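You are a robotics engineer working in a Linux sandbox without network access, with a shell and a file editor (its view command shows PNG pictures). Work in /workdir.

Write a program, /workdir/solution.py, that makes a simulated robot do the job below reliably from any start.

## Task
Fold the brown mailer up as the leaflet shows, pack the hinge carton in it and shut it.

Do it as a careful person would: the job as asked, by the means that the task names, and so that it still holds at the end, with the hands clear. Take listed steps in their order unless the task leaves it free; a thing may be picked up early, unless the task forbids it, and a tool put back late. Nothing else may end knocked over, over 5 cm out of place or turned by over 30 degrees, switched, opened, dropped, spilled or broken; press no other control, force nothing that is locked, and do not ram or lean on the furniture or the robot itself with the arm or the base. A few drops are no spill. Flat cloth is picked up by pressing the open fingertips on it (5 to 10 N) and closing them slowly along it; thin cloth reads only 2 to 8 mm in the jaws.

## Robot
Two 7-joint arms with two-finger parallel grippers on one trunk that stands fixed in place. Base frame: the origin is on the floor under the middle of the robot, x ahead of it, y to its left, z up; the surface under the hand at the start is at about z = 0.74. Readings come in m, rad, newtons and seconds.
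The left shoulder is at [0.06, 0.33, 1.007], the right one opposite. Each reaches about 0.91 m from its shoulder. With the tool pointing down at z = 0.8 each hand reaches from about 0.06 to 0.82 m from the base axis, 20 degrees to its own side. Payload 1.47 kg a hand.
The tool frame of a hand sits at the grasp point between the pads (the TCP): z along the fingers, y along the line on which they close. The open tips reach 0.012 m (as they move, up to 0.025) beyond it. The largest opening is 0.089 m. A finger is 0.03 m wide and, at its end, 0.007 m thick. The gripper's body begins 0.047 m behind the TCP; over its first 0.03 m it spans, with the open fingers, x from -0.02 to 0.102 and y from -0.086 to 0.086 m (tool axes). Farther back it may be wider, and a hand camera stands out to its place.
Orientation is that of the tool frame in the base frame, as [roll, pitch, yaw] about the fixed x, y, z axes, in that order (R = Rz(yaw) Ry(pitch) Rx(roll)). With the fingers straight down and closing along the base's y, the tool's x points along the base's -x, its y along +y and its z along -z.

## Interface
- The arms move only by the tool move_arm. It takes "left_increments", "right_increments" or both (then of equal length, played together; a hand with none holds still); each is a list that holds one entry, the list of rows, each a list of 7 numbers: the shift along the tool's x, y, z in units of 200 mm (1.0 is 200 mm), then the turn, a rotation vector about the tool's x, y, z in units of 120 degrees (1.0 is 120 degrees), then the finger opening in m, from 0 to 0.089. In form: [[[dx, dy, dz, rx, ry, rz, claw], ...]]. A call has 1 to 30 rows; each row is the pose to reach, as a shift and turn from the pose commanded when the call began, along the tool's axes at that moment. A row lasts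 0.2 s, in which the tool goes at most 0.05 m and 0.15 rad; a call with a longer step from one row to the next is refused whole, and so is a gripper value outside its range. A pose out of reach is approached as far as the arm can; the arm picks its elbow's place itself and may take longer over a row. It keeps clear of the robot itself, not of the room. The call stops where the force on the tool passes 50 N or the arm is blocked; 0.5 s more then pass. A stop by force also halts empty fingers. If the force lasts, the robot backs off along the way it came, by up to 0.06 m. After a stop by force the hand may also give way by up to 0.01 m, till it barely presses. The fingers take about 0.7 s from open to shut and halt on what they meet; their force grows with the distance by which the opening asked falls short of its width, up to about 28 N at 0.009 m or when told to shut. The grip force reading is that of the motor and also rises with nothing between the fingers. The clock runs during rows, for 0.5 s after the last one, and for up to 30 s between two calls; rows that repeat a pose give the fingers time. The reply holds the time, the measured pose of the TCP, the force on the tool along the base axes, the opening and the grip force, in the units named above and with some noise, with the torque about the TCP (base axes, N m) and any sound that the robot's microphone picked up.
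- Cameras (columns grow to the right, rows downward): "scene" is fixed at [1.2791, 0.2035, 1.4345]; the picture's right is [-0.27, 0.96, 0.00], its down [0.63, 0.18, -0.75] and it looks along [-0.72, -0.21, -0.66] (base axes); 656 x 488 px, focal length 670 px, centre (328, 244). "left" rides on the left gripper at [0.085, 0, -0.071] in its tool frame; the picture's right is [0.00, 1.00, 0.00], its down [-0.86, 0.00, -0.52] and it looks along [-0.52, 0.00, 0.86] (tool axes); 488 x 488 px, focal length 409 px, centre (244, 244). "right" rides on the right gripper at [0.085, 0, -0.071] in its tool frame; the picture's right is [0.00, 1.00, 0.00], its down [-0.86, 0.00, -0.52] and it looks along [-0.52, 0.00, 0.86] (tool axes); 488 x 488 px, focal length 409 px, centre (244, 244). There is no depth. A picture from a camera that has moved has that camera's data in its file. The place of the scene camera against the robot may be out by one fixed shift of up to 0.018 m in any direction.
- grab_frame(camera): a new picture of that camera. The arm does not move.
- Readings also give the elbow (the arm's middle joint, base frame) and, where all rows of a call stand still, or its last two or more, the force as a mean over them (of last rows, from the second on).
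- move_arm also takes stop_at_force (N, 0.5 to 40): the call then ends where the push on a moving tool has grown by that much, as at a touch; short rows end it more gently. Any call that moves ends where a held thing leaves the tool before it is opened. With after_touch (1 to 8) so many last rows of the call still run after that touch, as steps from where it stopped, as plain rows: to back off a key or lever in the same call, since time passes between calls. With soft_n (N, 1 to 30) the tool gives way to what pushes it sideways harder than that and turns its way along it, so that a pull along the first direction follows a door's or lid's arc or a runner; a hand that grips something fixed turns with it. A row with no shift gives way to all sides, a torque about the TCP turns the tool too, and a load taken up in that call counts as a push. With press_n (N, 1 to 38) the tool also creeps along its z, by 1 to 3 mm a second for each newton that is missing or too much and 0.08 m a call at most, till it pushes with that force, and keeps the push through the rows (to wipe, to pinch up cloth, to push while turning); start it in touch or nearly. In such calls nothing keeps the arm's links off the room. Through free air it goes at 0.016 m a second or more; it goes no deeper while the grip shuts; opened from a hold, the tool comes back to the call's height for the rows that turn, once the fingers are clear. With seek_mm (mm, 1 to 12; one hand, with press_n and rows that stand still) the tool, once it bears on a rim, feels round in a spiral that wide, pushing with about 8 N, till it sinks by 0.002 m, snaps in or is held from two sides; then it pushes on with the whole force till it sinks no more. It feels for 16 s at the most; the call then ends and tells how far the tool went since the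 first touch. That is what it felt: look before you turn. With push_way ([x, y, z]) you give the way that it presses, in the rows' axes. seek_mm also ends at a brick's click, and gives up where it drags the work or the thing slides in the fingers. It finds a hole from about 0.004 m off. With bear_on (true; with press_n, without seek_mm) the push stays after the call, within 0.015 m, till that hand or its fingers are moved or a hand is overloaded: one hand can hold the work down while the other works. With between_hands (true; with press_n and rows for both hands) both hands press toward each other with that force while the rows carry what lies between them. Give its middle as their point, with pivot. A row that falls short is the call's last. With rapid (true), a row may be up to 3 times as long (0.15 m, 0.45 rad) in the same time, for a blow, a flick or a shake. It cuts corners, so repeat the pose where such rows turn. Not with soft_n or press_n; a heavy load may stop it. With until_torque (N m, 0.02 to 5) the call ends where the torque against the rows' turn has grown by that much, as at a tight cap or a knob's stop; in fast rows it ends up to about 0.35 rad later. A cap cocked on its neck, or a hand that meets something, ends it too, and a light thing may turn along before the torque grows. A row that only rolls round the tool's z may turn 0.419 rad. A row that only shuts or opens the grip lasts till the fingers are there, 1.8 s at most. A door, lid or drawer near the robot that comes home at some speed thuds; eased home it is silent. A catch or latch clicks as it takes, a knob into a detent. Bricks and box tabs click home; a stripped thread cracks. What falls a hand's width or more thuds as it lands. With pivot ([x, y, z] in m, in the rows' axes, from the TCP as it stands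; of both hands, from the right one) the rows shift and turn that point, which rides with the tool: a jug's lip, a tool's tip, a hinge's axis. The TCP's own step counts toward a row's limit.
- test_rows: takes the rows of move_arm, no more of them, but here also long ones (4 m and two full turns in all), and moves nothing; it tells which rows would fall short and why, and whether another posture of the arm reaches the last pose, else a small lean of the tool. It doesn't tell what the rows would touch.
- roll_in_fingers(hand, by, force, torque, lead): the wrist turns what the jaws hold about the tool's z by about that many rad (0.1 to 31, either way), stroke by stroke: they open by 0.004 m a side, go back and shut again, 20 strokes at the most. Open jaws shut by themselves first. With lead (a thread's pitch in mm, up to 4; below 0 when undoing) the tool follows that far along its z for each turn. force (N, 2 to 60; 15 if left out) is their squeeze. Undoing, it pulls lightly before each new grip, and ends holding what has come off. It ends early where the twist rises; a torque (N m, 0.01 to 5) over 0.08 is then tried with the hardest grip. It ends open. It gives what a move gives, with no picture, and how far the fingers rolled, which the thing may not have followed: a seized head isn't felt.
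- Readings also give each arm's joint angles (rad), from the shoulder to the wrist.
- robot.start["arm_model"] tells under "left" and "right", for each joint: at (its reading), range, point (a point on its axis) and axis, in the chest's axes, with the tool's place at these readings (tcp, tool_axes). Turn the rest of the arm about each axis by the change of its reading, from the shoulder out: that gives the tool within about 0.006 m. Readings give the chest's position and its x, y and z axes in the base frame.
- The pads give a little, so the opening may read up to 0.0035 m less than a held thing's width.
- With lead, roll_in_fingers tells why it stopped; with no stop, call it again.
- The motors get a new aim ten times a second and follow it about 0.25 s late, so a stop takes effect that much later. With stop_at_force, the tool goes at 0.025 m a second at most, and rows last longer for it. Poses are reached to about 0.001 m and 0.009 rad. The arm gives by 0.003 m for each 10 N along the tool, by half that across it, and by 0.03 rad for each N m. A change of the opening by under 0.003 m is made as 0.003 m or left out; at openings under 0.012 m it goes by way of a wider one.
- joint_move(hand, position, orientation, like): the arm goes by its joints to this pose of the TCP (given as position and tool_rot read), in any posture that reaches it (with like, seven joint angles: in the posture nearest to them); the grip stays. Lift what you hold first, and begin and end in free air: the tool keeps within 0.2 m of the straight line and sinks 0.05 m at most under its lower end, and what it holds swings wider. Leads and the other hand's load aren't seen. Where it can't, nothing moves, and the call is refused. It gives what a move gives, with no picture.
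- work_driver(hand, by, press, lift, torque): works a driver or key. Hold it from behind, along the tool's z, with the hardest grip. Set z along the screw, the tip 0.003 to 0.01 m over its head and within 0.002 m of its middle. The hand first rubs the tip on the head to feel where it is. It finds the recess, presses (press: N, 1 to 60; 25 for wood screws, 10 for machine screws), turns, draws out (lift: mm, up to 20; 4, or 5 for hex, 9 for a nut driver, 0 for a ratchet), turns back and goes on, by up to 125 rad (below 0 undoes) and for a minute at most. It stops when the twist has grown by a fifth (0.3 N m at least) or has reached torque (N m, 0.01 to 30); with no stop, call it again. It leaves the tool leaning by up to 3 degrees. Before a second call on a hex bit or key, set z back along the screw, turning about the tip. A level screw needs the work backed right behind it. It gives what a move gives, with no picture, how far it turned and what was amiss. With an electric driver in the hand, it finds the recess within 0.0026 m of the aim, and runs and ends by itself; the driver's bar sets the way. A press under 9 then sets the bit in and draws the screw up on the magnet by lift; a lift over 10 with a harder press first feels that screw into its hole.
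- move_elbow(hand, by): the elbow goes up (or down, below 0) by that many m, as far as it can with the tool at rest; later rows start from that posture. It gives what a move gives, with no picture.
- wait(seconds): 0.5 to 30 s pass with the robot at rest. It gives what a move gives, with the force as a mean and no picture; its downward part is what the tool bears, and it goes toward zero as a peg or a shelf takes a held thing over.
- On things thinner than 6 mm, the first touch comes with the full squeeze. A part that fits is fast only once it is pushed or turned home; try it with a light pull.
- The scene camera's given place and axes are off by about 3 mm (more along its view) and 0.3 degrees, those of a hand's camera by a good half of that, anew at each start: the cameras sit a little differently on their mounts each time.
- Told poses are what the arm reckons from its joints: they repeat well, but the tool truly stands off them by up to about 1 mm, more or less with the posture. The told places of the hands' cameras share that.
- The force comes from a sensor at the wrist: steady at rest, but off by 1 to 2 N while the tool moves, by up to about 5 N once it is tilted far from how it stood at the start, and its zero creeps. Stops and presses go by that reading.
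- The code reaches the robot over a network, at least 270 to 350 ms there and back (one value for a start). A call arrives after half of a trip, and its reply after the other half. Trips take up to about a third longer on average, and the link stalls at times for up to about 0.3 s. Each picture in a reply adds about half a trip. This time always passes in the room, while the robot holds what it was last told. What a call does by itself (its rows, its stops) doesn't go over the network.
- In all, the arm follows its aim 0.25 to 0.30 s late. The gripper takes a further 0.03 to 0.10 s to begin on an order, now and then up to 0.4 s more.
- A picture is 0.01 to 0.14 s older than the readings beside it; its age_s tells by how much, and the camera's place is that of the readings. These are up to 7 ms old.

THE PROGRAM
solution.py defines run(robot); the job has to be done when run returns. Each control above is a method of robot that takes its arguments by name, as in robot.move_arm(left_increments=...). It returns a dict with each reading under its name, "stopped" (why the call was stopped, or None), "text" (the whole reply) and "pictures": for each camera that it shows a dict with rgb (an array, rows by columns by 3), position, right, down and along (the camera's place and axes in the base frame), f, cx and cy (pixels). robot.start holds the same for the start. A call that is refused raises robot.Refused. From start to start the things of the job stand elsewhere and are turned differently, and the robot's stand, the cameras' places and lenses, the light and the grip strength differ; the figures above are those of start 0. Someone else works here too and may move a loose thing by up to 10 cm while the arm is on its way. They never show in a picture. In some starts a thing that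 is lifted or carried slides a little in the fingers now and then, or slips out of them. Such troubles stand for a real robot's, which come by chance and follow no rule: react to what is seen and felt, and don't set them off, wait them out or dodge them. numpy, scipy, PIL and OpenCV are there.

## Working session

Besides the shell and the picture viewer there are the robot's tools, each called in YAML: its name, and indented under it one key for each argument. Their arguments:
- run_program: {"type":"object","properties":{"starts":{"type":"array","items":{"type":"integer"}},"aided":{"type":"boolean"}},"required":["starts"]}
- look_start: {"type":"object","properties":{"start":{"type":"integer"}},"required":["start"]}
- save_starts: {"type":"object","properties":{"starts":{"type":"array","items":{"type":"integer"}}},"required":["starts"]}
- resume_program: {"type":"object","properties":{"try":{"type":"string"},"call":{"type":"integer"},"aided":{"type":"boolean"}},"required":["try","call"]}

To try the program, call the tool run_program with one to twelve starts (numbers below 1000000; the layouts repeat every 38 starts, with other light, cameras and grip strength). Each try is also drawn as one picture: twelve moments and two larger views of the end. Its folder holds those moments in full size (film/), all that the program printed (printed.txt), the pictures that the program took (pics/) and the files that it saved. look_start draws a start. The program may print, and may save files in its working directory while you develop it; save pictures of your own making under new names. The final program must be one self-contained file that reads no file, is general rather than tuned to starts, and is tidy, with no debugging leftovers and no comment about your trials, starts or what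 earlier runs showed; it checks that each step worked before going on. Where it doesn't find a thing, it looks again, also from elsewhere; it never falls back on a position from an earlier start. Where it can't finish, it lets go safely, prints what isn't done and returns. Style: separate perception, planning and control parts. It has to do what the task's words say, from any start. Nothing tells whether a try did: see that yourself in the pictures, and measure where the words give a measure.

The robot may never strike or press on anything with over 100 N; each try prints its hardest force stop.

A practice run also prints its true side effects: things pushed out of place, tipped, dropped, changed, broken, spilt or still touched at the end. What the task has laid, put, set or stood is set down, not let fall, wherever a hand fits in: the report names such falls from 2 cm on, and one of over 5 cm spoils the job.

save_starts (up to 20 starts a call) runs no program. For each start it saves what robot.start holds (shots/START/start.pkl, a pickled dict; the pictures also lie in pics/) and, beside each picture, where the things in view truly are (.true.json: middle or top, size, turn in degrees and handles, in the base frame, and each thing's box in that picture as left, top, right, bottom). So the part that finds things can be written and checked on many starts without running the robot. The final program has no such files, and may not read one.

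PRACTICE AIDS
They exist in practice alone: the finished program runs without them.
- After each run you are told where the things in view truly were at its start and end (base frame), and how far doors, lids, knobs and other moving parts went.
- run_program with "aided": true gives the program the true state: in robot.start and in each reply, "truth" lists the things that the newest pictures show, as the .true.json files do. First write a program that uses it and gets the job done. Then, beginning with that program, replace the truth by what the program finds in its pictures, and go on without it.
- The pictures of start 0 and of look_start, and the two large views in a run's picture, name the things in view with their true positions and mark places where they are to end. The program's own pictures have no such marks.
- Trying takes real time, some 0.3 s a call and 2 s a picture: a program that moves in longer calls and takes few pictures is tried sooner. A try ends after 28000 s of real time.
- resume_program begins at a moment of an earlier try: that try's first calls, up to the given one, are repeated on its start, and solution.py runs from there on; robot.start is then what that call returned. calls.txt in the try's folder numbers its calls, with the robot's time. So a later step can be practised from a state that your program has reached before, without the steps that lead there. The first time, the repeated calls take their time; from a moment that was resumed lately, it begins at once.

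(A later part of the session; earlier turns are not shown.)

```bash
cd /workdir && cat src/e_strokes.py
```

```text
# ----------------------------------------------------------------------------------------------
# Planning, first part: the strokes of the fingers, as stops in the mailer's frame.
# ----------------------------------------------------------------------------------------------

JAW = 45.0
TIP_CORNERS = np.array([(sx * (8 + 7 * cos(t)), sy * PAD, 7 * sin(t) - 7)
                        for sx in (1, -1) for sy in (1, -1) for t in steps(0, 90, 15)]
                       + [(sx * 8.5, sy * 13, -8) for sx in (1, -1) for sy in (1, -1)])


def leaning(toward, lean):
    """The z axis of a tool whose top leans toward a level direction."""
    return -cos(lean) * Z - sin(lean) * unit(toward)


def drawn_back(one, distance, opening=None):
    return one[0] @ shift(-distance * Z), one[1] if opening is None else opening


def raised(one, height, opening=None):
    return shift(height * Z) @ one[0], one[1] if opening is None else opening


def edge_at(point, way, lean, x, opening, offset):
    """Jaws that close along `way` and lean toward it; `offset` from their middle, the tip is at `point`."""
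    rotation = axes(leaning(way, lean), x)
    return stop(point, rotation[:, 2], x, opening, (0, np.sign(rotation[:, 1] @ way) * offset, 0))


def poke(point, normal, z, x):
    """Shut fingers that touch a face with this outward normal, their middle over `point`."""
    depth = -(TIP_CORNERS @ (axes(z, x).T @ normal)).min()
    return stop(point + depth * normal, z, x)


def pin(point, toward, lean, x):
    """Shut fingers just over a spot of flat card on which they are to lean."""
    return poke(np.array([*point, CARD + 1.5]), Z, leaning(toward, lean), x)


def wall_grip(end, lean, flip=1, place=32.0):
    """Jaws shut on the front wall, near one end and leaning away from the other."""
    return stop(np.array([end * place, HALF_WIDTH, 18]), leaning(end * X, lean), flip * end * X, CARD)[0], 0.0


def wall_entry(mailer, grip, opening):
    """Open jaws come down over the front wall, which may lean outward."""
    aside = shift(30 * cos(mailer.angles['front']) * Y)
    return [(aside @ drawn_back(grip, distance)[0], opening) for distance in (120, 48, 0)]


def front_blade(place, flip, y, z, lean=0.0):
    return edge_at(np.array([place, y, z]), Y, lean, flip * X, 0.0, -PAD)


def front_pry(place, flip, root, give, low):
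    """Lifts the edge of the front wall by friction, far enough that it stays off the table afterwards."""
    radius = WALL - give
    return ([front_blade(place, flip, root + radius * cos(angle), radius * sin(angle) + low)
             for angle in (*steps(0, 24, 2.5), *steps(29, 70, 5))]
            + [front_blade(place, flip, root + WALL * cos(angle) + gap, WALL * sin(angle))
               for angle, gap in ((60, 3), (45, 8), (30, 16))])


def front_stroke(place, flip, sway, root=HALF_WIDTH):
    """Slips under the raised edge of the front wall and pushes the wall well past upright."""
    def blade(out, up, lean):
        frame, opening = front_blade(place, flip, root + out, up, lean)
        return turn(Y, sway, (place, 0, up)) @ frame, opening

    def under(angle):
        return blade(44 * cos(angle), CARD / 2 + 44 * sin(angle), np.interp(angle, [15, 45], [30, 45]))

    entry = [blade(out, up, 30) for out, up in ((64, 26), (60, 9), (54, 8.5), (51, 8.5), (48, 8.5), (45.5, 8.5))]
    angles = (*steps(10, 50, 5), *steps(57, 146, 7), 146, 146, *steps(132, 62, 14))
    return entry + [under(angle) for angle in angles] + [raised(under(62), 90)]


def floor_tilt(grip):
    """Swings the floor up about the back wall's crease by the grip on the front wall."""
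    return [(turn(X, angle, (0, -HALF_WIDTH, CARD / 2)) @ turn(X, -0.29 * angle, (0, HALF_WIDTH, CARD / 2)) @ grip[0],
             grip[1]) for angle in steps(0, 76, 5)]


def back_hook(mailer, place, flip, angle, load=1.0, gap=0.0):
    """Open jaws over the end of the tuck, with the back wall at this angle."""
    lid = mailer.angles['lid'] + load * np.interp(angle - mailer.angles['back'], [0, 45], [0, 8])
    panel = mailer.copy({'back': angle, 'lid': lid, 'tuck': 0.27 * lid}).panel('tuck')
    end = apply(panel, (place, TUCK_END, 0))
    point = end - (1.4 + gap) * Y - 20 * Z if panel[1, 1] > 0 else end + 20 * panel[:3, 1] + Y
    return edge_at(point, -Y, 7, flip * X, JAW, JAW / 2)


def back_stroke(mailer, place, flip):
    """Hooks the end of the tuck and draws the back wall, with the lid on it, well past upright."""
    begin = mailer.angles['back']
    entry = back_hook(mailer, place, flip, begin, gap=20)
    leave = back_hook(mailer, place, flip, 72, 0, 12)
    return ([raised(entry, 70), entry]
            + [back_hook(mailer, place, flip, angle) for angle in (*steps(begin, 140, 5), 140)]
            + [back_hook(mailer, place, flip, angle, 0) for angle in steps(134, 72, 8)]
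            + [leave, raised(leave, 70)])


def ear_poke(mailer, wall, end, angle, gap=0.0):
    side = 1 if wall == 'front' else -1
    sway = np.interp(angle, [0, 20, 60, 90, 120, 157], [0, 14, 10, 2, -3, -6]) if wall == 'back' else 0
    panel = mailer.panel(wall, mailer.angles[wall] + sway)
    out, inward, up = end * X, panel[:3, 2], side * panel[:3, 1]
    along, normal = cos(angle) * out + sin(angle) * inward, sin(angle) * out - cos(angle) * inward
    if wall == 'back':
        marks = [0, 60, 90, 120, 157]
        z = -unit(Z + np.interp(angle, marks, [0.72, 0.72, 0.68, 0.5, 0.3]) * out
                  + np.interp(angle, marks, [-0.1, 0.3, 0.45, 0.48, 0.5]) * Y)
    else:
        z = -unit(up + np.interp(angle, [100, 157], [0.45, 0.3]) * out)
    point = (apply(panel, (end * EAR_HINGE, side * HALF_WIDTH, CARD / 2)) + 23 * up
             + np.interp(angle, [0, 90, 146], [33, 31, 33]) * along + (CARD / 2 + gap) * normal)
    return poke(point, normal, z, out)


def ear_stroke(mailer, wall, end, top=172):
    """Pushes an ear nearly flat against its wall, so that it springs back to square."""
    begin = max(0.0, mailer.angles[wall + ' ear', end] - 10)
    entry, leave = ear_poke(mailer, wall, end, begin, 8), ear_poke(mailer, wall, end, 75, 4)
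    there = [ear_poke(mailer, wall, end, angle) for angle in (*steps(begin, top, 8), top)]
    back = [ear_poke(mailer, wall, end, angle) for angle in steps(145, 85, 15)]
    return [drawn_back(entry, 110), entry] + there, back + [leave, drawn_back(leave, 110)]


def side_blade(end, place, out, up, lean=0.0):
    return edge_at(np.array([end * out, place, up]), end * X, lean, Y, 0.0, -PAD)


def side_under(end, angle, radius=94.0, root=HALF_LENGTH):
    return side_blade(end, 25, root + radius * cos(angle), radius * sin(angle),
                      np.interp(angle, [7, 22, 85, 98], [0, 36, 42, 35]))


def side_lift(end, root=HALF_LENGTH, give=3.0, low=0.0):
    """Lifts the edge of a side by friction, leans in under it and pushes the outer wall upright."""
    length = SIDE_END - HALF_LENGTH - give
    there = [raised(side_under(end, angle, np.interp(angle, [0, 7, 22, 30], [length, length - 0.6, 95, 94]), root),
                    low * cos(angle)) for angle in (*steps(0, 22, 1.25), *steps(25, 98, 4))]
    leave = side_under(end, 20, 122, root)
    return there, [side_under(end, angle, 94, root) for angle in steps(86, 22, 13)] + [leave, raised(leave, 90)]


def side_scoop(end):
    """Slips under a side that has been lifted before and pushes the outer wall upright again."""
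    entry = side_under(end, 18, 122)
    return [raised(entry, 90), entry] + [side_under(end, angle) for angle in steps(18, 98, 6)]


def side_roll(end, root=HALF_LENGTH):
    """Rolls the inner wall over with one finger, and ends with open jaws down on both sides of the double wall."""
    stroke, way = [], end * X
    course = ([(roll, 0) for roll in steps(24, 78, 6)] + [(78, share) for share in steps(0.3, 1, 0.14)]
              + [(roll, 1) for roll in steps(78, 135, 4)])
    for roll, share in course:
        top = min(roll - 12, 95)
        panel = Mailer(0, 0, 0, {('outer', end): 90, ('top', end): top, ('inner', end): roll - top}).panel(('inner', end))
        lean = np.interp(roll, [20, 78, 110, 135], [32, 0, 8, 0])
        point = apply(panel, (end * (INNER_HINGE + np.interp(roll, [20, 78, 100, 135], [38, 30, 32, 46])),
                              np.interp(roll, [20, 78], [25, 13]), 0))
        if roll < 90 + lean:
            point = point + PAD * (cos(lean) * way - sin(lean) * Z)
        opening = share * ((HALF_LENGTH + CARD / 2 - point @ way) / cos(lean) + np.interp(roll, [100, 135], [14, 2]))
        stroke.append(edge_at(point + (root - HALF_LENGTH) * way, way, lean, Y, opening, -opening / 2))
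    return stroke + [side_vice(end, stroke[-1][1], up) for up in (14, 10, 6.5)]


def side_vice(end, opening, up=6.5):
    return edge_at(np.array([end * (HALF_LENGTH + CARD / 2), 13, up]), end * X, 0, Y, opening, opening / 2)


def side_top(end, up):
    return stop(np.array([end * (HALF_LENGTH - 3.3), 10, up]), -Z, Y)


def notch_finger(end, angle, depth):
    """Shut fingers on the slanted edge of a back ear, with the back wall at this angle."""
    up, out = cos(angle) * -Y + sin(angle) * Z, sin(angle) * Y + cos(angle) * Z
    corner = (end * EAR_HINGE, -HALF_WIDTH, CARD / 2) + (48 - 0.53 * depth) * out + (41.5 - 0.85 * depth) * up
    return stop(corner, leaning(Y, 8), Y, 0.0, (-8, 0, -7))


def notch_stroke(mailer, end):
    """Draws the back wall upright by an ear, and ends in the notch between that ear and the front one."""
    begin = mailer.angles['back']
    above = notch_finger(end, begin, -8)
    return ([raised(above, 80), above] + [notch_finger(end, begin, depth) for depth in (-3, 0, 3)]
            + [notch_finger(end, angle, 6) for angle in steps(begin, 85, 3)])


def tuck_grip(mailer, end, angle, opening=0.0):
    """Jaws on the tuck from one side."""
    panel = mailer.panel('tuck', angle)
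    return stop(apply(panel, (end * 46, TUCK_HINGE - 29, CARD / 2)), -end * X, -panel[:3, 1], CARD)[0], opening


def tuck_stroke(mailer, end, top=112):
    """Comes at the tuck from the side, grips it, and rolls it about its crease."""
    begin = mailer.angles['tuck']
    around, leave = tuck_grip(mailer, end, begin, 50), tuck_grip(mailer, end, 52, 30)
    return ([drawn_back(around, 90), around] + [tuck_grip(mailer, end, begin, gap) for gap in (35, 20, 10, 0, 0)],
            [tuck_grip(mailer, end, angle) for angle in (*steps(begin, top, 7), top)],
            [tuck_grip(mailer, end, angle) for angle in steps(top, 52, 8)] + [leave] * 3 + [drawn_back(leave, 90)])


def wing_jaw(mailer, end, angle, rise, share=0.0, gap=0.0):
    """From the side, a finger on a wing; with a `share` of 1 the other finger is behind the lid."""
    panel = mailer.panel('lid')
    out, up, inward = end * X, -panel[:3, 1], panel[:3, 2]
    hinge = apply(panel, (end * WING_HINGE, LID_HINGE - 44, CARD / 2))
    point = (hinge + np.interp(angle, [0, 80, 172], [31, 30, 27]) * (cos(angle) * out + sin(angle) * inward)
             + (CARD / 2 + gap) * (sin(angle) * out - cos(angle) * inward) - PAD * (angle < 90) * inward)
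    opening = share * ((point - hinge) @ inward + CARD / 2 + np.interp(angle, [100, 130], [10, 0]))
    z = -cos(rise) * out - sin(rise) * up
    rotation = axes(z, up)
    corner = (8, np.sign(rotation[:, 1] @ inward) * opening / 2, -7) - 7 * rotation.T @ out
    return stop(point, z, up, opening, corner)


def wing_stroke(mailer, end, rise):
    """Pushes a wing round and pinches it nearly flat against the lid, so that it springs back to square."""
    begin = max(0.0, mailer.angles['wing', end] - 15)
    entry, leave = wing_jaw(mailer, end, begin, rise, 0, 10), wing_jaw(mailer, end, 75, rise, 1.15, 8)
    there = ([wing_jaw(mailer, end, angle, rise) for angle in steps(begin, 80, 8)]
             + [wing_jaw(mailer, end, 80, rise, share) for share in steps(0.2, 1, 0.2)]
             + [wing_jaw(mailer, end, angle, rise, 1) for angle in (*steps(89, 176, 8), 176)])
    back = [wing_jaw(mailer, end, angle, rise, 1.15) for angle in steps(160, 85, 12)]
    return [drawn_back(entry, 80), entry] + there, back + [leave, drawn_back(leave, 80)]


def carton_grip(carton, sign):
    """Jaws shut across a carton from above (base frame)."""
    return stop(carton.frame[:3, 3] + Z, -Z, sign * carton.frame[:3, 0], CARTON[1])[0], 0.0


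def carton_touch(carton, place, facing, lean):
    """Shut fingers that point along the level `facing`, with a corner on the top of a carton (base frame)."""
    return stop(apply(carton.frame, (place, 0, CARTON[2] / 2)), leaning(-facing, lean), facing, 0.0, (-15, 0, 0))


def packing(flip):
    """Takes the carton over the front wall and onto the floor, tipped forward to keep the gripper off the lid."""
    grip = stop((CARTON[2] / 2 + 1) * Z, -Z, flip * X, CARTON[1])[0]

    def held(y, z, tilt=15, opening=0.0):
        return shift((0, y, z)) @ turn(X, -tilt, (0, CARTON[1] / 2, 0)) @ grip, opening

    inside = ((22, 64), (8, 49), (-3, 26), (-3, 16))
    return ([held(135, 10, 0), held(120, 35, 8), held(100, 65), held(60, 65)] + [held(*spot) for spot in inside],
            [held(-3, CARD - 1)],
            [held(-3, CARD, 15, 59)] * 4 + [held(*spot, 15, 59) for spot in (*inside[::-1], (70, 70), (90, 130))])


def backstop(end, gap):
    """Shut fingers behind the back wall, leaning back and toward one end."""
    return poke(np.array([0, -HALF_WIDTH - CARD / 2 - 2 - gap, 38]), -Y, -unit((0.68 * end, -0.42, 0.6)), -Y)


def lid_vee(lid, tuck, flip, slack=0.0):
    """Jaws astride the tuck's crease: one fingertip is on the tuck and the other on the lid, or `slack` off it."""
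    mailer = Mailer(0, 0, 0, {'back': 90, 'lid': lid, 'tuck': tuck})
    panel, lean = mailer.panel('lid'), np.interp(lid, [0, 66], [-24, 12])
    point = apply(mailer.panel('tuck'), (0, TUCK_HINGE - np.interp(lid, [0, 40, 66, 77], [29, 28, 23, 19]), 1.0))
    opening = (point - panel[:3, 3]) @ panel[:3, 2] / cos(lid - lean) + slack
    return edge_at(point, Y, lean, flip * X, opening, opening / 2)


def lid_finger(lid, flip):
    """Open jaws with one fingertip on the lid, and the other clear of the front wall."""
    point = apply(Mailer(0, 0, 0, {'back': 90, 'lid': lid}).panel('lid'), (0, TUCK_HINGE + 44, 0))
    opening = np.interp(lid, [77, 80], [48, 72])
    return edge_at(point, Y, np.interp(lid, [77, 83], [12, 0]), flip * X, opening, -opening / 2)


def lid_stroke(mailer, flip):
    """Bends the tuck, swings the lid down with the tuck behind the front wall, and presses the lid flush."""
    def bent(lid):
        return np.interp(lid, [0, 25, 52, 66, 77], [100, 104, 127, 127, 115])

    begin, tuck = np.clip(mailer.angles['lid'], 0, 48), min(mailer.angles['tuck'], 70) - 10
    entry = [lid_vee(begin, angle, flip, np.interp(angle, [tuck, 92, 100], [22, 9, 4]))
             for angle in steps(tuck, bent(begin), 9)]
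    return ([drawn_back(entry[0], 70)] + entry + [lid_vee(lid, bent(lid), flip, -1) for lid in steps(begin, 77, 3.5)],
            [lid_finger(lid, flip) for lid in (*steps(78, 83, 1), *steps(85, 93, 2))])
```

```bash
cd /workdir && cat src/f_planner.py src/z_run.py
```

```text
# ----------------------------------------------------------------------------------------------
# Planning, second part: what the arms can reach and what they have to keep clear of.
# A rating of 1 or more means room enough, and one under 0 a collision.
# ----------------------------------------------------------------------------------------------

WORKER = {1: 'right', -1: 'left'}
END = {'right': 1, 'left': -1}
PACKER = 'left'


def gap_between(balls, others):
    distances = np.linalg.norm(balls[:, None, :3] - others[None, :, :3], axis=2)
    return (distances - balls[:, 3:] - others[:, 3]).min()


def card_balls(mailer, names=PANELS):
    rims = [np.linspace(rim, np.roll(rim, 1, axis=0), 4, endpoint=False).reshape(-1, 3)
            for rim in map(mailer.outline, names)]
    points = np.vstack(rims)
    return np.column_stack([points, np.full(len(points), CARD)])


def thinned(stops):
    """The stops that differ enough to be worth a check."""
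    kept = [stops[0]]
    for one in stops[1:-1]:
        step = inverse(kept[-1][0]) @ one[0]
        if np.linalg.norm(step[:3, 3]) > 30 or np.trace(step[:3, :3]) < 1 + 2 * cos(9):
            kept.append(one)
    return kept + stops[1:][-1:]


def rated(options, rate):
    """The first option with room enough, or else the one with the most room, after its rating."""
    found = -np.inf, None
    for option in options:
        found = max(found, (rate(option), option), key=lambda pair: pair[0])
        if found[0] >= 1:
            break
    return found


def best(options, rate):
    rating, option = rated(options, rate)
    if rating < 0:
        raise Trouble('there is no room for the arms')
    return option


class Planner:
    def __init__(self, arms):
        self.arms, self.things = arms, {}

    def room(self, balls, ignore=()):
        """The least gap between balls and the things on the table."""
        balls = balls.reshape(-1, 4)
        return min([(block.distance(balls[:, :3]) - balls[:, 3]).min()
                    for name, block in self.things.items() if name not in ignore], default=np.inf)

    def sweep(self, hand, stops, onward=False, ignore=()):
        """Rates one arm on its way along stops, and gives the balls that it fills at each and its first joints."""
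        kinematics, stops = self.arms.kinematics[hand], thinned(stops)
        frames, found = [frame for frame, _ in stops], (-np.inf, None, None)
        for swivel in (0.0, -0.5, 0.5, -1.0, 1.0):
            track = kinematics.follow(self.arms.joints(hand), frames) if onward else kinematics.track(frames, swivel)
            if track is None:
                break
            bodies = np.array([kinematics.body(joints, opening) for joints, (_, opening) in zip(track, stops)])
            lowest = (bodies[:, 4:, 2] - bodies[:, 4:, 3]).min() - TABLE
            fixed = min(kinematics.slack(track) / 20, (lowest + 2) / 6, self.room(bodies[:, :GRIPPER], ignore) / 20)
            links = self.room(bodies[:, GRIPPER:], ignore) / 25
            rating = min(fixed, links, (kinematics.margin(track) - 0.07) / 0.18)
            if rating > found[0]:
                found = rating, bodies, track[0]
            if onward or rating >= min(1, fixed) or (swivel == 0 and links >= 1):
                break
        return found

    def rate(self, hand, stops, other=None, ignore=()):
        """Rates a stroke while the other arm fills the balls `other`."""
        rating, bodies, _ = self.sweep(hand, stops, ignore=ignore)
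        if rating < 0 or other is None:
            return rating
        return min(rating, (gap_between(np.vstack(bodies), other) + 5) / 20)

    def rate_pair(self, hand, stops, resting):
        """Rates a stroke while the other hand stays at the last of the stops `resting`."""
        rating, bodies, _ = self.sweep(other_hand(hand), resting)
        return rating if rating < 0 else min(rating, self.rate(hand, stops, bodies[-1]))

    @staticmethod
    def slide(mailer, station):
        """Places of the mailer on its way to a station: it goes away from the leaflet before it turns."""
        turning = wrap(station.yaw - mailer.yaw)
        way = np.hypot(station.x - mailer.x, station.y - mailer.y)
        places = []
        for share in steps(0, 1, 1 / max(2, way / 15, abs(turning) / 4)):
            along, about = min(1, share / 0.4), max(0, (share - 0.2) / 0.8)
            places.append(Mailer(mailer.x + along * (station.x - mailer.x), mailer.y + along * (station.y - mailer.y),
                                 mailer.yaw + about * turning, mailer.angles))
        return places

    def rate_slide(self, hand, grip, mailer, station, before=(), then=()):
        """Rates sliding the mailer to a station by a grip, and gives the balls that the arm fills last."""
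        places = self.slide(mailer, station)
        stops = [(place.frame @ grip[0], grip[1]) for place in places]
        rating, bodies, _ = self.sweep(hand, moved(mailer.frame, before) + stops + moved(station.frame, then), not before)
        if rating < 0:
            return rating, None
        gaps = [self.room(card_balls(place)) for place in places[::2] + [station]]
        return min(rating, gaps[-1] / 15, 1 + (min(gaps) - min(gaps[0] - 2, 15)) / 15), bodies[-1]

    def wall_hold(self, hand, mailer, opening):
        """The best grip on the front wall: clear of the other arm, and with the camera clear of the side."""
        end = END[hand]
        side = card_balls(mailer, [(name, end) for name in ('outer', 'top', 'inner')])

        def rate(grip):
            stops = moved(mailer.frame, wall_entry(mailer, grip, opening))
            return min(self.rate(hand, stops, self.arms.body(other_hand(hand))),
                       gap_between(gripper_balls(*stops[-1])[6:], side) / 10)

        return best([wall_grip(end, lean, 1, place) for lean, place in ((25, 32), (8, 24), (8, 32))], rate)

    def outlook(self, hand, views, coming=()):
        """The best of some viewpoints, clear of the other arm and of its coming stops."""
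        other = self.sweep(other_hand(hand), coming, ignore=('carton',))[1] if coming else self.arms.body(other_hand(hand))
        return best(views, lambda one: self.rate(hand, [one], other.reshape(-1, 4)))

    def post(self, hand, mailer, coming=()):
        """Where a hand watches its side of the mailer from."""
        end = END[hand]
        places = ((180, 270, 60), (200, 300, 20), (150, 320, 0), (220, 300, -60), (100, 340, 0), (260, 340, 40), (260, 340, 140))
        return self.outlook(hand, [viewpoint(mailer.frame[:3, 3], -90 * end, out, up, -end * back)
                                   for out, up, back in places], coming)

    def stations(self, mailer, here=True):
        """Places for the mailer clear of the leaflet, with its lid toward the robot; the likeliest first."""
        if here:
            yield mailer
        y = self.things['leaflet'].frame[1, 3] + 372
        offsets = [(dx, dy, turning) for dx in (0, -40, 40) for dy in (0, 20) for turning in (0, -15, 15, -30, 30)]
        for dx, dy, turning in sorted(offsets, key=lambda one: abs(one[0]) / 35 + one[1] / 11 + abs(one[2]) / 15):
            yield Mailer(480 + dx, y + dy, -90 + turning, mailer.angles)

    def rate_carton(self, hand, stops, mailer):
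        """Rates a stroke at the carton, which has to keep clear of the mailer."""
        return self.rate(hand, rows_through(stops[0], stops[1:]), card_balls(mailer), ('carton',))

    def rate_carry(self, hand, carton, stops, mailer):
        """Rates taking the carton along stops."""
        held = inverse(stops[0][0]) @ carton.frame
        centres = np.vstack([apply(frame @ held, (-25 * X, 25 * X)) for frame, _ in rows_through(stops[0], stops, 15)])
        balls = np.column_stack([centres, np.full(len(centres), 33)])
        gaps = [min(self.room(pair, ('carton',)), gap_between(pair, card_balls(mailer))) for pair in balls.reshape(-1, 2, 4)]
        rating = 1 + (min(gaps) - min(gaps[0] - 2, 25)) / 20
        return rating if rating < 0 else min(rating, self.rate_carton(hand, [raised(stops[0], 50), *stops], mailer))

    def way_in(self, carton, mailer):
        """The rating of the best way to pack the carton from above, with its first stops and the flip of the hand."""
        def ways():
            for sign, flip in itertools.product((1, -1), (-1, 1)):
                grip = carton_grip(carton, sign)
                yield [grip, raised(grip, 8)] + moved(mailer.frame, sum(packing(flip)[:2], [])), flip

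        def rate(way):
            stops, _ = way
            rating = self.rate(PACKER, rows_through(stops[0], stops[1:]), ignore=('carton',))
            if rating >= 0:
                rating = min(rating, self.rate_carton(PACKER, [raised(stops[0], up, WIDE) for up in (70, 0)], mailer))
            return rating if rating < 0 else min(rating, self.rate_carry(PACKER, carton, stops[:3], mailer))

        return rated(ways(), rate)

    def drag(self, carton, mailer):
        """The hand and the two stops with which a fingertip draws the carton toward the front of the mailer."""
        centre = carton.frame[:3, 3]
        way = (apply(mailer.frame, 175 * Y) - centre) * (1, 1, 0)
        ahead = 25 * np.sign(carton.frame[:3, 0] @ way)

        def drags():
            for longest, (lean, place), veer in itertools.product((130, 55), ((30, 0), (45, 0), (50, ahead), (60, ahead)), (0, -25, -50, 30)):
                step = min(longest, np.linalg.norm(way)) * bearing(heading(way) + veer)
                for hand, aside in (('left', 0), ('right', -15), ('right', -28)):
                    facing = bearing(heading(centre - self.arms.kinematics[hand].shoulder) + aside)
                    touch = carton_touch(carton, place, facing, lean)
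                    yield hand, [touch, *moved(shift(step), [touch])]

        return best(drags(), lambda one: self.rate_carry(one[0], carton, one[1], mailer))

    def route(self, hand, goal, mailer, ignore=()):
        """Joints by way of which an arm gets to the joints `goal` without touching anything."""
        kinematics, begin = self.arms.kinematics[hand], self.arms.joints(hand)
        others = np.vstack([self.arms.body(other_hand(hand)), card_balls(mailer)])

        def lifted(joints):
            tool = kinematics.forward(joints)[0]
            return kinematics.solve(shift(max(40, TABLE + 330 - tool[2, 3]) * Z) @ tool, joints)[0]

        def backed(joints):
            return kinematics.solve(kinematics.forward(joints)[0] @ shift(-110 * Z), joints)[0]

        def gaps(joints):
            body = kinematics.body(joints, self.arms.opening(hand))
            return [self.room(body, ignore), gap_between(body, others), (body[:, 2] - body[:, 3]).min() - TABLE]

        needed = np.minimum(30, np.minimum(gaps(begin), gaps(goal)) - 3)

        def rate(route):
            along = [gaps(joints) for first, last in zip([begin, *route], route)
                     for joints in np.linspace(first, last, 4 + int(abs(last - first).max() / 0.15))]
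            return 1 + ((np.min(along, axis=0) - needed) / np.maximum(needed, 10)).min()

        rest = kinematics.track([rest_pose(hand)])[0]
        routes = [[*out, *between, *into, goal] for out in ([], [lifted(begin)], [backed(begin)])
                  for between in ([], [rest]) for into in ([], [lifted(goal)], [backed(goal)])]
        return best(sorted(routes, key=len), rate)


def rest_pose(hand):
    return pose(axes(-Z, X), (400, 380 if hand == 'left' else -380, TABLE + 370))


def viewpoint(target, side, out, up, aside=0.0):
    """Open jaws from which the hand's camera sees a target from the bearing `side`."""
    way = bearing(side)
    lean = np.degrees(np.arctan2(out + 40, up + 90)) - 22
    return stop(target + out * way + aside * np.cross(Z, way) + up * Z, leaning(way, lean), way, WIDE)


def run(robot):
    arms = Arms(robot)
    job = Job(arms, Eyes(arms))
    steps_left = list(job.steps())
    try:
        job.survey()
        while steps_left:
            job.carry_out(*steps_left[0])
            del steps_left[0]
        print('The mailer is folded, packed and shut.')
    except Trouble as trouble:
        print(f'Giving up, as {trouble}. Not done:', ', '.join(name for name, _, _ in steps_left))
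    finally:
        if job.mailer:
            with contextlib.suppress(Trouble):
                job.clear_off()
```

```bash
cd /workdir && sed -n 1,330p src/g_job.py
```

```text
# ----------------------------------------------------------------------------------------------
# Control. With the lid toward the robot, each hand works on the end of the mailer on its side
# while the other holds the front wall.
# ----------------------------------------------------------------------------------------------

class Hands:
    """The moves that all steps share. Stops are in the mailer's frame unless said otherwise."""

    def __init__(self, arms, eyes):
        self.arms, self.eyes, self.planner = arms, eyes, Planner(arms)
        self.mailer = None
        self.holds = {}

    @property
    def holder(self):
        return next((hand for hand, hold in self.holds.items() if hold == 'wall'), None)

    @property
    def loose(self):
        return not {'wall', 'side', 'press'} & set(self.holds.values())

    @property
    def firm(self):
        """Whether the front wall is kept upright, by a hand or by a finished side."""
        return not self.loose or self.mailer.locked('front')

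    def placed(self, stops):
        return moved(self.mailer.frame, stops)

    def where(self, hand):
        return inverse(self.mailer.frame) @ self.arms.told[hand][0], self.arms.told[hand][1]

    def tip(self, hand):
        """Where the fingertips of a shut hand truly are."""
        return apply(inverse(self.mailer.frame) @ self.arms.tool(hand), finger_reach(0) * Z)

    def push(self, hand):
        return self.mailer.frame[:3, :3].T @ self.arms.force(hand)

    def stroke(self, hand, stops, **options):
        self.arms.move(hand, self.placed(stops), **options)

    def creep(self, hand, stops, force=7):
        """Goes slowly along stops (base frame), and tells whether the fingers have run into something."""
        return bool(self.arms.play(hand, rows_through(self.arms.told[hand], stops, 5), stop_at_force=force))

    def travel(self, hand, stops, ignore=()):
        """Takes a free hand to the first of these stops (base frame) in a posture that suits them all."""
        goal = self.planner.sweep(hand, stops, ignore=ignore)[2]
        if goal is None:
            raise Trouble('the hand cannot get there')
        if abs(stops[0][1] - self.arms.told[hand][1]) > 3:
            self.arms.play(hand, [(self.arms.told[hand][0], stops[0][1])])
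        if abs(self.arms.joints(hand) - goal).max() > 0.04:
            for joints in self.planner.route(hand, goal, self.mailer, ignore):
                self.arms.jump(hand, joints)

    def park(self, hand):
        if np.linalg.norm(self.arms.tool(hand)[:3, 3] - rest_pose(hand)[:3, 3]) > 20:
            self.travel(hand, [(rest_pose(hand), self.arms.told[hand][1])])

    def view(self, hand, target, sides):
        """Aims the camera of a free hand at a point, from the first of these bearings that it can."""
        views = [viewpoint(target, side, out, up) for out, up in ((80, 310), (30, 340), (150, 360)) for side in sides]
        self.travel(hand, [self.planner.outlook(hand, views)])

    def watch(self, hand, coming=()):
        self.travel(hand, [self.planner.post(hand, self.mailer, coming)])

    def outlooks(self, still):
        """Takes the free hands from one place to the next from which they see the mailer."""
        free = [hand for hand in HANDS if hand not in self.holds]
        if still:
            yield
        for hand in free:
            self.watch(hand)
        yield
        for hand in free:
            self.view(hand, self.mailer.frame[:3, 3], [-END[hand] * side for side in (30, 60, 90)])
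            yield

    def held(self, mailer):
        """A mailer that has been seen, set right by where the hand on its front wall is."""
        if not self.holder:
            return mailer
        felt = mailer.held_by(self.arms.tool(self.holder))
        return felt if felt.offset(mailer) < 8 else mailer

    def look(self, changes=(), still=False):
        """Finds the mailer anew. `changes` are the angles that the last stroke should have left."""
        if self.holder and self.arms.opening(self.holder) < 0.3:
            self.let_go(self.holder)
        before, self.mailer = self.mailer, self.held(self.mailer.copy(changes))
        for _ in self.outlooks(still):
            found = self.eyes.mailer(self.eyes.views(), self.mailer, changes, bool(self.holder))
            if found:
                self.mailer = self.held(found)
                return
        self.mailer = before
        raise Trouble('the mailer is not to be seen')

    def check_place(self):
        """A mailer that no hand holds may have been moved."""
        planned = self.mailer
        self.look(still=True)
        if planned.offset(self.mailer) > 25:
            raise Trouble('the mailer has been moved')
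        if planned.offset(self.mailer) < 5:
            self.mailer = planned

    def reach(self, strokes):
        """Takes hands to the beginnings of their strokes (hand -> stops), and makes sure of the mailer's place."""
        def go():
            for hand, stops in placed.items():
                self.travel(hand, stops)

        placed = {hand: self.placed(stops) for hand, stops in strokes.items()}
        go()
        if self.loose:
            self.check_place()
            go()

    def bear_on(self, hand, spot, force):
        self.travel(hand, self.placed([raised(spot, 110), spot]))
        self.holds[hand] = 'press'
        self.stroke(hand, [raised(spot, 110), raised(spot, 12), spot])
        self.arms.bear(hand, force)

    def let_go(self, hand):
        """Takes the load off a hand, opens it if it grips something, and draws it back."""
        hold, opening = self.holds.pop(hand, None), self.arms.opening(hand)
        if hold == 'carton' and opening > CARTON[1] - 5:
            self.creep(hand, [raised(self.arms.told[hand], -75)], 4)
        if hold in ('wall', 'side') or opening > self.arms.told[hand][1] + 1:
            opening = min(WIDE, opening + {'wall': 17 if self.firm else 29, 'side': 50}.get(hold, 12))
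        here = self.arms.tool(hand), opening
        ways = [[drawn_back(here, 12), raised(drawn_back(here, back), 120 - back)] for back in (120, 55, 15)]
        way = rated(ways[::-1] if hold in ('press', 'stop') else ways, lambda stops: self.planner.sweep(hand, stops, True, ('carton',))[0])[1]
        self.arms.move(hand, [here] * 3 + (way or ways[1]))

    def clear_off(self):
        """Lets go of everything and takes both hands out of the way, the one that does not hold first."""
        for hand in sorted(HANDS, key=lambda hand: hand in self.holds):
            if hand in self.holds or self.arms.tool(hand)[2, 3] < TABLE + 220:
                self.let_go(hand)
        for hand in HANDS:
            self.park(hand)

    def take_hold(self, hand, grip, opening, then=()):
        entry = wall_entry(self.mailer, grip, opening)
        self.reach({hand: entry + list(then)})
        self.stroke(hand, entry[:2])
        if self.creep(hand, self.placed(entry[2:])):
            raise Trouble('the fingers have run into something at the front wall')
        self.stroke(hand, [(grip[0], opening * share) for share in (0.7, 0.45, 0.2, 0, 0)])
        self.holds[hand] = 'wall'
        if not 0.3 < self.arms.opening(hand) < 5:
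            raise Trouble('the front wall is not in the jaws')

    def hold_with(self, hand):
        """Has this hand hold the front wall, and the other let go."""
        other = other_hand(hand)
        if self.holds.get(hand) != 'wall':
            if hand in self.holds:
                self.let_go(hand)
            opening = 22 if self.holder or self.mailer.locked('front') else 44
            self.take_hold(hand, self.planner.wall_hold(hand, self.mailer, opening), opening)
        if other in self.holds:
            self.let_go(other)

    def slide_to(self, station):
        if station is not self.mailer:
            grip = self.where(self.holder)
            self.arms.move(self.holder, [(place.frame @ grip[0], 0.0) for place in self.planner.slide(self.mailer, station)])
            self.mailer = station
            self.look()
            if not self.holder or station.offset(self.mailer) > 30:
                raise Trouble('the mailer has slipped in the fingers')

    def set_up(self, hand, strokes, then=lambda station: 1):
        """Has the other hand hold the mailer where this one has room for one of the strokes, and says for which."""
        holder = other_hand(hand)
        self.hold_with(holder)
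        grip = self.where(holder)

        def rate(option):
            station, variant = option
            rating, body = self.planner.rate_slide(holder, grip, self.mailer, station)
            if rating >= 0:
                rating = min(rating, self.planner.rate(hand, moved(station.frame, strokes[variant]), body))
            return (rating if rating < 0 else min(rating, then(station))) * (1.3 if station is self.mailer else 1)

        station, variant = best(itertools.product(self.planner.stations(self.mailer), strokes), rate)
        if station is not self.mailer:
            self.park(hand)
            self.slide_to(station)
        return variant

    def feel_height(self, hand, stop_at, level):
        """Lowers a fingertip on what lies at about this level, and gives the height that it gets down to."""
        self.stroke(hand, [stop_at(level + up) for up in (20, 8, 4, 0, -4)])
        return self.tip(hand)[2]

    def feel_edge(self, hand, stop_at, way, reach, force):
        """Presses a fingertip on an edge that lies about `reach` out along `way`.

        Gives how far out the edge truly lies, and by how much the two arms give under the force.
        """
        self.stroke(hand, [stop_at(reach + 9)], stride=4)
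        free, holder = self.push(hand) @ way, self.tip(other_hand(hand))
        reach -= force / 2.2
        for _ in range(7):
            self.stroke(hand, [stop_at(reach)], stride=4)
            felt = self.push(hand) @ way - free
            if abs(felt - force) < 0.17 * force:
                lag = self.tip(hand) - apply(self.where(hand)[0], finger_reach(0) * Z)
                give = (lag + holder - self.tip(other_hand(hand))) @ way
                return reach + give, give
            reach -= np.clip((force - felt) / 1.8, -4, 5)
        raise Trouble('the edge of the card is not where it was seen')


class Job(Hands):
    """The steps of the leaflet, the packing and the shutting."""

    def __init__(self, arms, eyes):
        super().__init__(arms, eyes)
        self.attempt = 0
        self.latched, self.pressed = set(), []

    def find_blank(self):
        """Looks for the leaflet and the blank from high above the table, and gives the views that show them."""
        starts = {hand: self.arms.tool(hand) for hand in HANDS}
        for back, out in ((0, 0), (110, 0), (0, 110), (-70, 50)):
            for hand, frame in starts.items():
                above = shift(max(0, TABLE + 380 - frame[2, 3]) * Z) @ frame
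                way = [above] * (not back + out) + [shift((-back, -END[hand] * out, 0)) @ above]
                self.arms.move(hand, [(one, WIDE) for one in way])
            views = self.eyes.views()
            leaflet, self.mailer = self.eyes.leaflet(views), self.eyes.blank(views)
            if leaflet and self.mailer:
                self.planner.things['leaflet'] = leaflet
                return views
        self.mailer = None
        raise Trouble('the blank and the leaflet are not to be seen')

    def circle(self):
        """Views of the blank from opposite sides with each hand, or None if it has been moved meanwhile."""
        views = []
        for hand in HANDS:
            self.park(other_hand(hand))
            for sides in ((-90, -60, -120, -150), (90, 60, 120)):
                try:
                    self.view(hand, self.mailer.frame[:3, 3], [-END[hand] * side for side in sides])
                except Trouble:
                    continue
                views += self.eyes.views(('scene', hand))
                planned, self.mailer = self.mailer, self.eyes.blank(views[-2:], self.mailer) or self.mailer
                if planned.offset(self.mailer) > 15:
                    return None
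        return views

    def survey(self):
        """Finds the things, and learns how the cameras sit from views of the flat blank."""
        first = self.find_blank()
        around = self.circle()
        views = self.circle() if around is None else first + around
        if not views:
            raise Trouble('the blank does not lie still')
        self.mailer = self.eyes.calibrate(self.mailer, views)
        self.planner.things['leaflet'] = self.eyes.leaflet(views)
        with contextlib.suppress(Trouble):
            self.planner.things['carton'] = self.eyes.carton(first, self.mailer) or self.find_carton()

    def fold_front(self):
        """One hand pins the floor while the other lifts the front wall by its edge and folds it up."""
        def whole(sway, place, flip):
            return [front_blade(place, flip, 112, 110), front_blade(place, flip, 112, 0)] + front_stroke(place, flip, sway)

        sway, place, flip = best(itertools.product((0, -12, -22, 12), (30, -30), (1, -1)),
                                 lambda option: self.planner.rate('left', self.placed(whole(*option))))
        swept = np.vstack(self.planner.sweep('left', self.placed(whole(sway, place, flip)))[1])
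        spots = [pin((place, -15), bearing(toward), lean, bearing(toward + roll))
                 for lean, rolls in ((20, (0, 90, -90)), (33, (90, -90)), (45, (90, -90)))
                 for toward in (-90, -125, -155) for roll in rolls]
        spot = best(spots, lambda one: self.planner.rate('right', self.placed([raised(one, 110), one]), swept))
        self.park('right')
        self.reach({'left': whole(sway, place, flip), 'right': [raised(spot, 110), spot]})
        self.bear_on('right', spot, 26)
        blade, edge = functools.partial(front_blade, place, flip), HALF_WIDTH + WALL
        if self.mailer.angles['front'] < 14:
            low = self.feel_height('left', lambda up: blade(edge - 20, up), CARD) - CARD - 1.2 - 0.6 * self.attempt
            self.stroke('left', [blade(edge - 20, 9), blade(edge + 9, 9)])
            edge, give = self.feel_edge('left', lambda out: blade(out, low), Y, edge, 14)
            self.stroke('left', front_pry(place, flip, edge - WALL, give, low))
        self.stroke('left', front_stroke(place, flip, sway, edge - WALL))
        self.let_go('right')
        self.look({'front': 73})

    def break_back(self):
        """Starts the back wall's crease: the wall is pinned and the floor swung up."""
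        spots = [pin((55, -75), bearing(toward), 42, bearing(toward + roll)) for toward in (-30, -55) for roll in (-90, 90)]
        grips = [wall_grip(-1, lean, flip) for lean in (10, 30) for flip in (-1, 1)]

        def rate_spot(station, spot, body):
            return self.planner.rate('right', moved(station.frame, [raised(spot, 110), spot]), body)

        def rate(option):
            station, grip = option
            rating, body = self.planner.rate_slide('left', grip, self.mailer, station, wall_entry(self.mailer, grip, 44),
                                                   floor_tilt(grip))
            return rating if rating < 0 else min(rating, rated(spots, lambda spot: 1.5 * rate_spot(station, spot, body))[0])

        station, grip = best(itertools.product(self.planner.stations(self.mailer, False), grips), rate)
        onward = [(place.frame @ grip[0], 0.0) for place in self.planner.slide(self.mailer, station)]
        self.park('right')
        self.take_hold('left', grip, 44, moved(inverse(self.mailer.frame), onward + moved(station.frame, floor_tilt(grip))))
        self.slide_to(station)
        tilt = floor_tilt(self.where('left'))
        body = self.planner.sweep('left', self.placed(tilt), True)[1][-1]
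        self.bear_on('right', best(spots, lambda spot: rate_spot(self.mailer, spot, body)), 24)
        self.stroke('left', tilt + tilt[:5:-2] + [tilt[6]])
        self.let_go('right')
        self.stroke('left', tilt[5::-1])
        self.look({'back': 27})

    def fold_back(self):
        """One hand pins a side while the other draws the back wall up by the tuck."""
```

```bash
cd /workdir && sed -n 330,640p src/g_job.py
```

```text
        """One hand pins a side while the other draws the back wall up by the tuck."""
        self.hold_with('left')
        grip, spot = self.where('left'), pin((122, 10), X, 45, Y)

        def rate(option):
            station, stroke = option
            rating, _ = self.planner.rate_slide('left', grip, self.mailer, station)
            return rating if rating < 0 else min(rating, self.planner.rate_pair(
                'left', moved(station.frame, stroke), moved(station.frame, [raised(spot, 110), spot])))

        strokes = [back_stroke(self.mailer, 35, flip) for flip in (-1, 1)]
        station, stroke = best(itertools.product(self.planner.stations(self.mailer), strokes), rate)
        self.slide_to(station)
        self.bear_on('right', spot, 18)
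        self.let_go('left')
        self.reach({'left': stroke})
        self.stroke('left', stroke)
        self.look({'back': 64, 'front': 73})

    def fold_ear(self, wall, end):
        hand = WORKER[end]
        self.set_up(hand, {0: sum(ear_stroke(self.mailer, wall, end), [])})
        there, back = ear_stroke(self.mailer, wall, end)
        self.reach({hand: there + back})
        self.stroke(hand, there)
        self.stroke(hand, back)
        self.look({(wall + ' ear', end): 88} | ({'back': 50} if wall == 'back' else {}))

    def lift_side(self, end):
        hand = WORKER[end]
        blade = functools.partial(side_blade, end, 25)
        whole = [blade(SIDE_END + 14, 90), *sum(side_lift(end), [])]
        self.set_up(hand, {0: whole})
        self.reach({hand: whole})
        low = self.feel_height(hand, lambda up: blade(SIDE_END + 14, up), 0) - 0.5
        edge, give = self.feel_edge(hand, lambda out: blade(out, low), end * X, SIDE_END, 6)
        for stroke in side_lift(end, edge - SIDE_END + HALF_LENGTH, give, low):
            self.stroke(hand, stroke)
        self.look({('outer', end): 42, ('top', end): 11})

    def hold_ears(self, end):
        """Keeps both long walls upright with one hand, so that the other is free for the first side."""
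        def rate_rolls(station):
            return min(self.planner.rate_pair(WORKER[side], moved(station.frame, side_scoop(side) + side_roll(side)),
                                              moved(station.frame, [side_vice(-side, 9)])) for side in (1, -1))

        hand = WORKER[end]
        self.set_up(hand, {0: notch_stroke(self.mailer, end)}, rate_rolls)
        stroke = notch_stroke(self.mailer, end)
        self.reach({hand: stroke})
        free = self.push(hand)
        self.stroke(hand, stroke)
        self.holds[hand] = 'press'
        for _ in range(2):
            step = np.clip((self.push(hand) - free - 20 * Z) / 2.2, -4, 4) * (0, 1, 1)
            self.stroke(hand, moved(shift(step), [self.where(hand)]))
        if (self.push(hand) - free)[2] < 10:
            raise Trouble('the fingers have missed the ears')
        self.let_go(other_hand(hand))

    def hold_side(self, end):
        """Has a hand hold its finished double wall, and the other let go."""
        hand = WORKER[end]
        if self.holds.get(hand) != 'side':
            entry = [side_vice(end, 36, 130), side_vice(end, 36)]
            self.reach({hand: entry})
            self.stroke(hand, entry)
            self.pinch_side(end)
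        if other_hand(hand) in self.holds:
            self.let_go(other_hand(hand))

    def listen(self, end):
        """A tab clicks as it drops into its slot."""
        if self.arms.clicked:
            self.latched.add(end)
        self.arms.clicked = False

    def pinch_side(self, end):
        hand = WORKER[end]
        self.holds[hand] = 'side'
        for opening in (32, 26, 21, 17, 13, 9):
            self.stroke(hand, [side_vice(end, opening)])
        self.stroke(hand, [(side_vice(end, 9)[0], 0.0)] * 3)
        self.listen(end)
        if not 7.5 < self.arms.opening(hand) < 11:
            raise Trouble('the double wall has not come together')

    def roll_side(self, end):
        """Rolls a side over its ears and pinches it till its tab is in the slot. The hand keeps its hold."""
        hand = WORKER[end]
        if self.mailer.angles['outer', end] < 12:
            self.lift_side(end)
        self.latched.discard(end)
        if self.mailer.rolled(-end):
            self.hold_side(-end)
        else:
            self.hold_ears(-end)
        scoop, roll = side_scoop(end), side_roll(end)
        self.look({'back': 88, 'front': 90})
        self.reach({hand: scoop + roll})
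        self.stroke(hand, scoop)
        self.stroke(hand, roll)
        self.pinch_side(end)
        self.mailer = self.mailer.copy({('outer', end): 90, ('top', end): 80, ('inner', end): 100})

    def seat_side(self, end):
        """Lets go of a double wall and presses it down flat."""
        hand = WORKER[end]
        if not self.mailer.rolled(end):
            self.roll_side(end)
        if self.holds.get(hand) != 'side':
            self.hold_side(end)
        loose = side_vice(end, 9)[0], 60.0
        self.stroke(hand, [loose] * 4 + [raised(loose, 62)] + [side_top(end, 68)] * 4)
        del self.holds[hand]
        self.stroke(hand, [side_top(end, 56), side_top(end, 47.5)], stride=3)
        self.stroke(hand, [side_top(end, 60), side_top(end, 130)])
        self.listen(end)
        self.pressed.append(end)
        self.mailer = self.mailer.copy({('top', end): 91, ('inner', end): 88})
        self.look({('outer', end): 90})

    def seated(self, end):
        return self.mailer.rolled(end) and self.pressed.count(end) >= (1 if end in self.latched else 3)

    def fold_tuck(self):
        hand = WORKER[-1]
        entry, there, back = tuck_stroke(self.mailer, -1)
        self.set_up(hand, {0: entry + there + back})
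        self.reach({hand: entry + there + back})
        self.stroke(hand, entry)
        if not 0.3 < self.arms.opening(hand) < 5:
            raise Trouble('the tuck is not in the jaws')
        self.stroke(hand, there)
        self.stroke(hand, back)
        self.look({'tuck': 55})

    def fold_wing(self, end):
        hand = WORKER[end]
        rise = self.set_up(hand, {rise: sum(wing_stroke(self.mailer, end, rise), []) for rise in (34, 45)})
        there, back = wing_stroke(self.mailer, end, rise)
        self.reach({hand: there + back})
        self.stroke(hand, there)
        self.stroke(hand, back)
        self.look({('wing', end): 94})

    def make_room(self, rate):
        """Frees both hands, with the mailer at a place that has a good rating."""
        if rate(self.mailer) < 0.5:
            self.set_up('right', {0: [(inverse(self.mailer.frame) @ rest_pose('right'), 0.0)]}, rate)
        for hand in list(self.holds):
            self.let_go(hand)

    def find_carton(self, near=None):
        """Looks for the carton, if need be from several places."""
        targets = [] if near is None else [near.frame[:3, 3]]
        targets += [np.array([x, self.mailer.y + y, TABLE]) for x, y in ((800, -100), (self.mailer.x, 0), (650, -150))]
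        for target in (None, *targets):
            if target is not None:
                self.park('right')
                self.view('left', target, (150, 180, 120))
            carton = self.eyes.carton(self.eyes.views(), self.mailer)
            if carton:
                self.planner.things['carton'] = carton
                return carton
        raise Trouble('the carton is not to be seen')

    def come_to_carton(self, hand, carton, stops):
        """Takes a hand to the first of these stops (base frame) and gives the motion that the carton has made."""
        self.travel(hand, stops, ('carton',))
        seen = self.find_carton(carton)
        yaw = wrap(heading(seen.frame[:3, 0]) - heading(carton.frame[:3, 0]), 180)
        way = seen.frame[:3, 3] - carton.frame[:3, 3]
        if np.linalg.norm(way) + abs(yaw) > 25:
            return None
        return shift(way) @ turn(Z, yaw, carton.frame[:3, 3])

    def grip_carton(self, hand, carton, stops):
        """Grips the carton at the first of these stops (base frame), unless it has been moved."""
        motion = self.come_to_carton(hand, carton, [raised(stops[0], 70, WIDE), *stops])
        if motion is None:
            return False
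        grip, = moved(motion, stops[:1])
        self.arms.move(hand, [raised(grip, height, WIDE) for height in (70, 30)])
        if self.creep(hand, [(grip[0], WIDE)]):
            raise Trouble('the fingers have run into something at the carton')
        self.arms.move(hand, [(grip[0], opening) for opening in (78, 70, 62, 54, 0, 0)])
        if abs(self.arms.opening(hand) - CARTON[1]) > 5:
            raise Trouble('the carton is not in the jaws')
        self.holds[hand] = 'carton'
        self.arms.move(hand, [raised(grip, 8)], laden=True)
        return True

    def drag_carton(self, carton):
        """Draws the carton nearer with a fingertip on its top."""
        hand, stops = self.planner.drag(carton, self.mailer)
        self.park(other_hand(hand))
        motion = self.come_to_carton(hand, carton, [raised(stops[0], 50), *stops])
        if motion is None:
            return
        touch, end = moved(motion, stops)
        self.arms.move(hand, [raised(touch, 50), raised(touch, 25), raised(touch, 12)])
        if self.creep(hand, [raised(touch, -7)], 3):
            depth = self.arms.tool(hand)[2, 3] - touch[0][2, 3] - 4
            self.arms.move(hand, [raised(touch, depth), raised(end, depth)], stride=9)
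        self.arms.move(hand, [raised(self.arms.told[hand], up) for up in (15, 50)])
        self.park(hand)

    def packed(self):
        carton = self.planner.things.get('carton')
        return bool(carton) and all(abs(apply(inverse(self.mailer.frame), carton.frame[:3, 3])[:2]) < (40, 32))

    def pack(self):
        """Brings the carton within easy reach, grips it from above and sets it down in the mailer."""
        self.make_room(lambda station: self.planner.rate(PACKER, moved(station.frame, packing(-1)[0]), ignore=('carton',)))
        for _ in range(9):
            carton = self.find_carton()
            if self.packed():
                return
            rating, way = self.planner.way_in(carton, self.mailer)
            if rating < 0.6:
                self.drag_carton(carton)
                continue
            self.park(PACKER)
            self.watch(other_hand(PACKER), way[0])
            if self.grip_carton(PACKER, carton, way[0]):
                self.put_in(PACKER, way[1])
                self.find_carton()
                return

    def put_in(self, hand, flip):
        there, down, away = packing(flip)
        self.stroke(hand, there[:1], stride=25, laden=True)
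        self.check_place()
        self.stroke(hand, there, stride=20, laden=True)
        self.creep(hand, self.placed(down), 5)
        if self.where(hand)[0][2, 3] > down[-1][0][2, 3] + 8:
            self.stroke(hand, there[::-1], stride=20, laden=True)
            raise Trouble('the carton does not go down to the floor')
        del self.holds[hand]
        self.stroke(hand, moved(shift(self.where(hand)[0][:3, 3] - down[-1][0][:3, 3]), away))
        self.look()

    def shut(self):
        """One hand stands behind the mailer while the other shuts the lid."""
        def rate(option, station):
            end, flip = option
            return self.planner.rate_pair(WORKER[-end], moved(station.frame, sum(lid_stroke(self.mailer, flip), [])),
                                          moved(station.frame, [raised(backstop(end, 25), 70), backstop(end, 0)]))

        options = ((1, 1), (1, -1), (-1, -1), (-1, 1))
        self.planner.things.pop('carton', None)
        self.make_room(lambda station: rated(options, lambda option: rate(option, station))[0])
        end, flip = best(options, lambda option: rate(option, self.mailer))
        stopper, hand = WORKER[end], WORKER[-end]
        swing, press = lid_stroke(self.mailer, flip)
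        entry = [raised(backstop(end, 25), 70)] + [backstop(end, gap) for gap in (25, 8, 0)]
        self.park(hand)
        self.reach({stopper: entry, hand: swing + press})
        self.stroke(stopper, entry)
        self.holds[stopper] = 'stop'
        self.stroke(hand, swing)
        self.stroke(hand, press)
        self.stroke(hand, [raised(press[-1], 15), raised(press[-1], 150)])
        self.let_go(stopper)
        self.look({'lid': 89, 'tuck': 90})

    def steps(self):
        """Each step with its name and with the test that it has worked."""
        def beyond(name, angle):
            return lambda: self.mailer.angles[name] > angle

        bound, sides = functools.partial, {1: 'right', -1: 'left'}
        yield 'front wall', self.fold_front, beyond('front', 55)
        yield "back wall's crease", self.break_back, beyond('back', 17)
        yield 'back wall', self.fold_back, beyond('back', 55)
        for end, side in sides.items():
            for wall in ('back', 'front'):
                yield f'{side} {wall} ear', bound(self.fold_ear, wall, end), beyond((wall + ' ear', end), 72)
            yield f'{side} outer wall', bound(self.lift_side, end), beyond(('outer', end), 22)
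        for end, side in sides.items():
            yield f'{side} inner wall', bound(self.roll_side, end), lambda end=end: self.mailer.rolled(end)
        for end, side in sides.items():
            yield f'{side} tab', bound(self.seat_side, end), bound(self.seated, end)
        yield 'tuck', self.fold_tuck, beyond('tuck', 35)
        for end in (-1, 1):
            yield f'{sides[end]} wing', bound(self.fold_wing, end), beyond(('wing', end), 82)
        yield 'packing', self.pack, self.packed
        yield 'shutting', self.shut, lambda: self.mailer.angles['lid'] > 82 and self.mailer.angles['tuck'] > 65

    def carry_out(self, name, step, done):
        """Tries a step till it has worked."""
        for self.attempt in range(4):
            if done():
                return
            try:
                step()
            except Trouble as trouble:
                print(f'Trouble with the {name}: {trouble}')
                self.clear_off()
                self.look()
        if not done():
            raise Trouble(f'the {name} has not worked')
```

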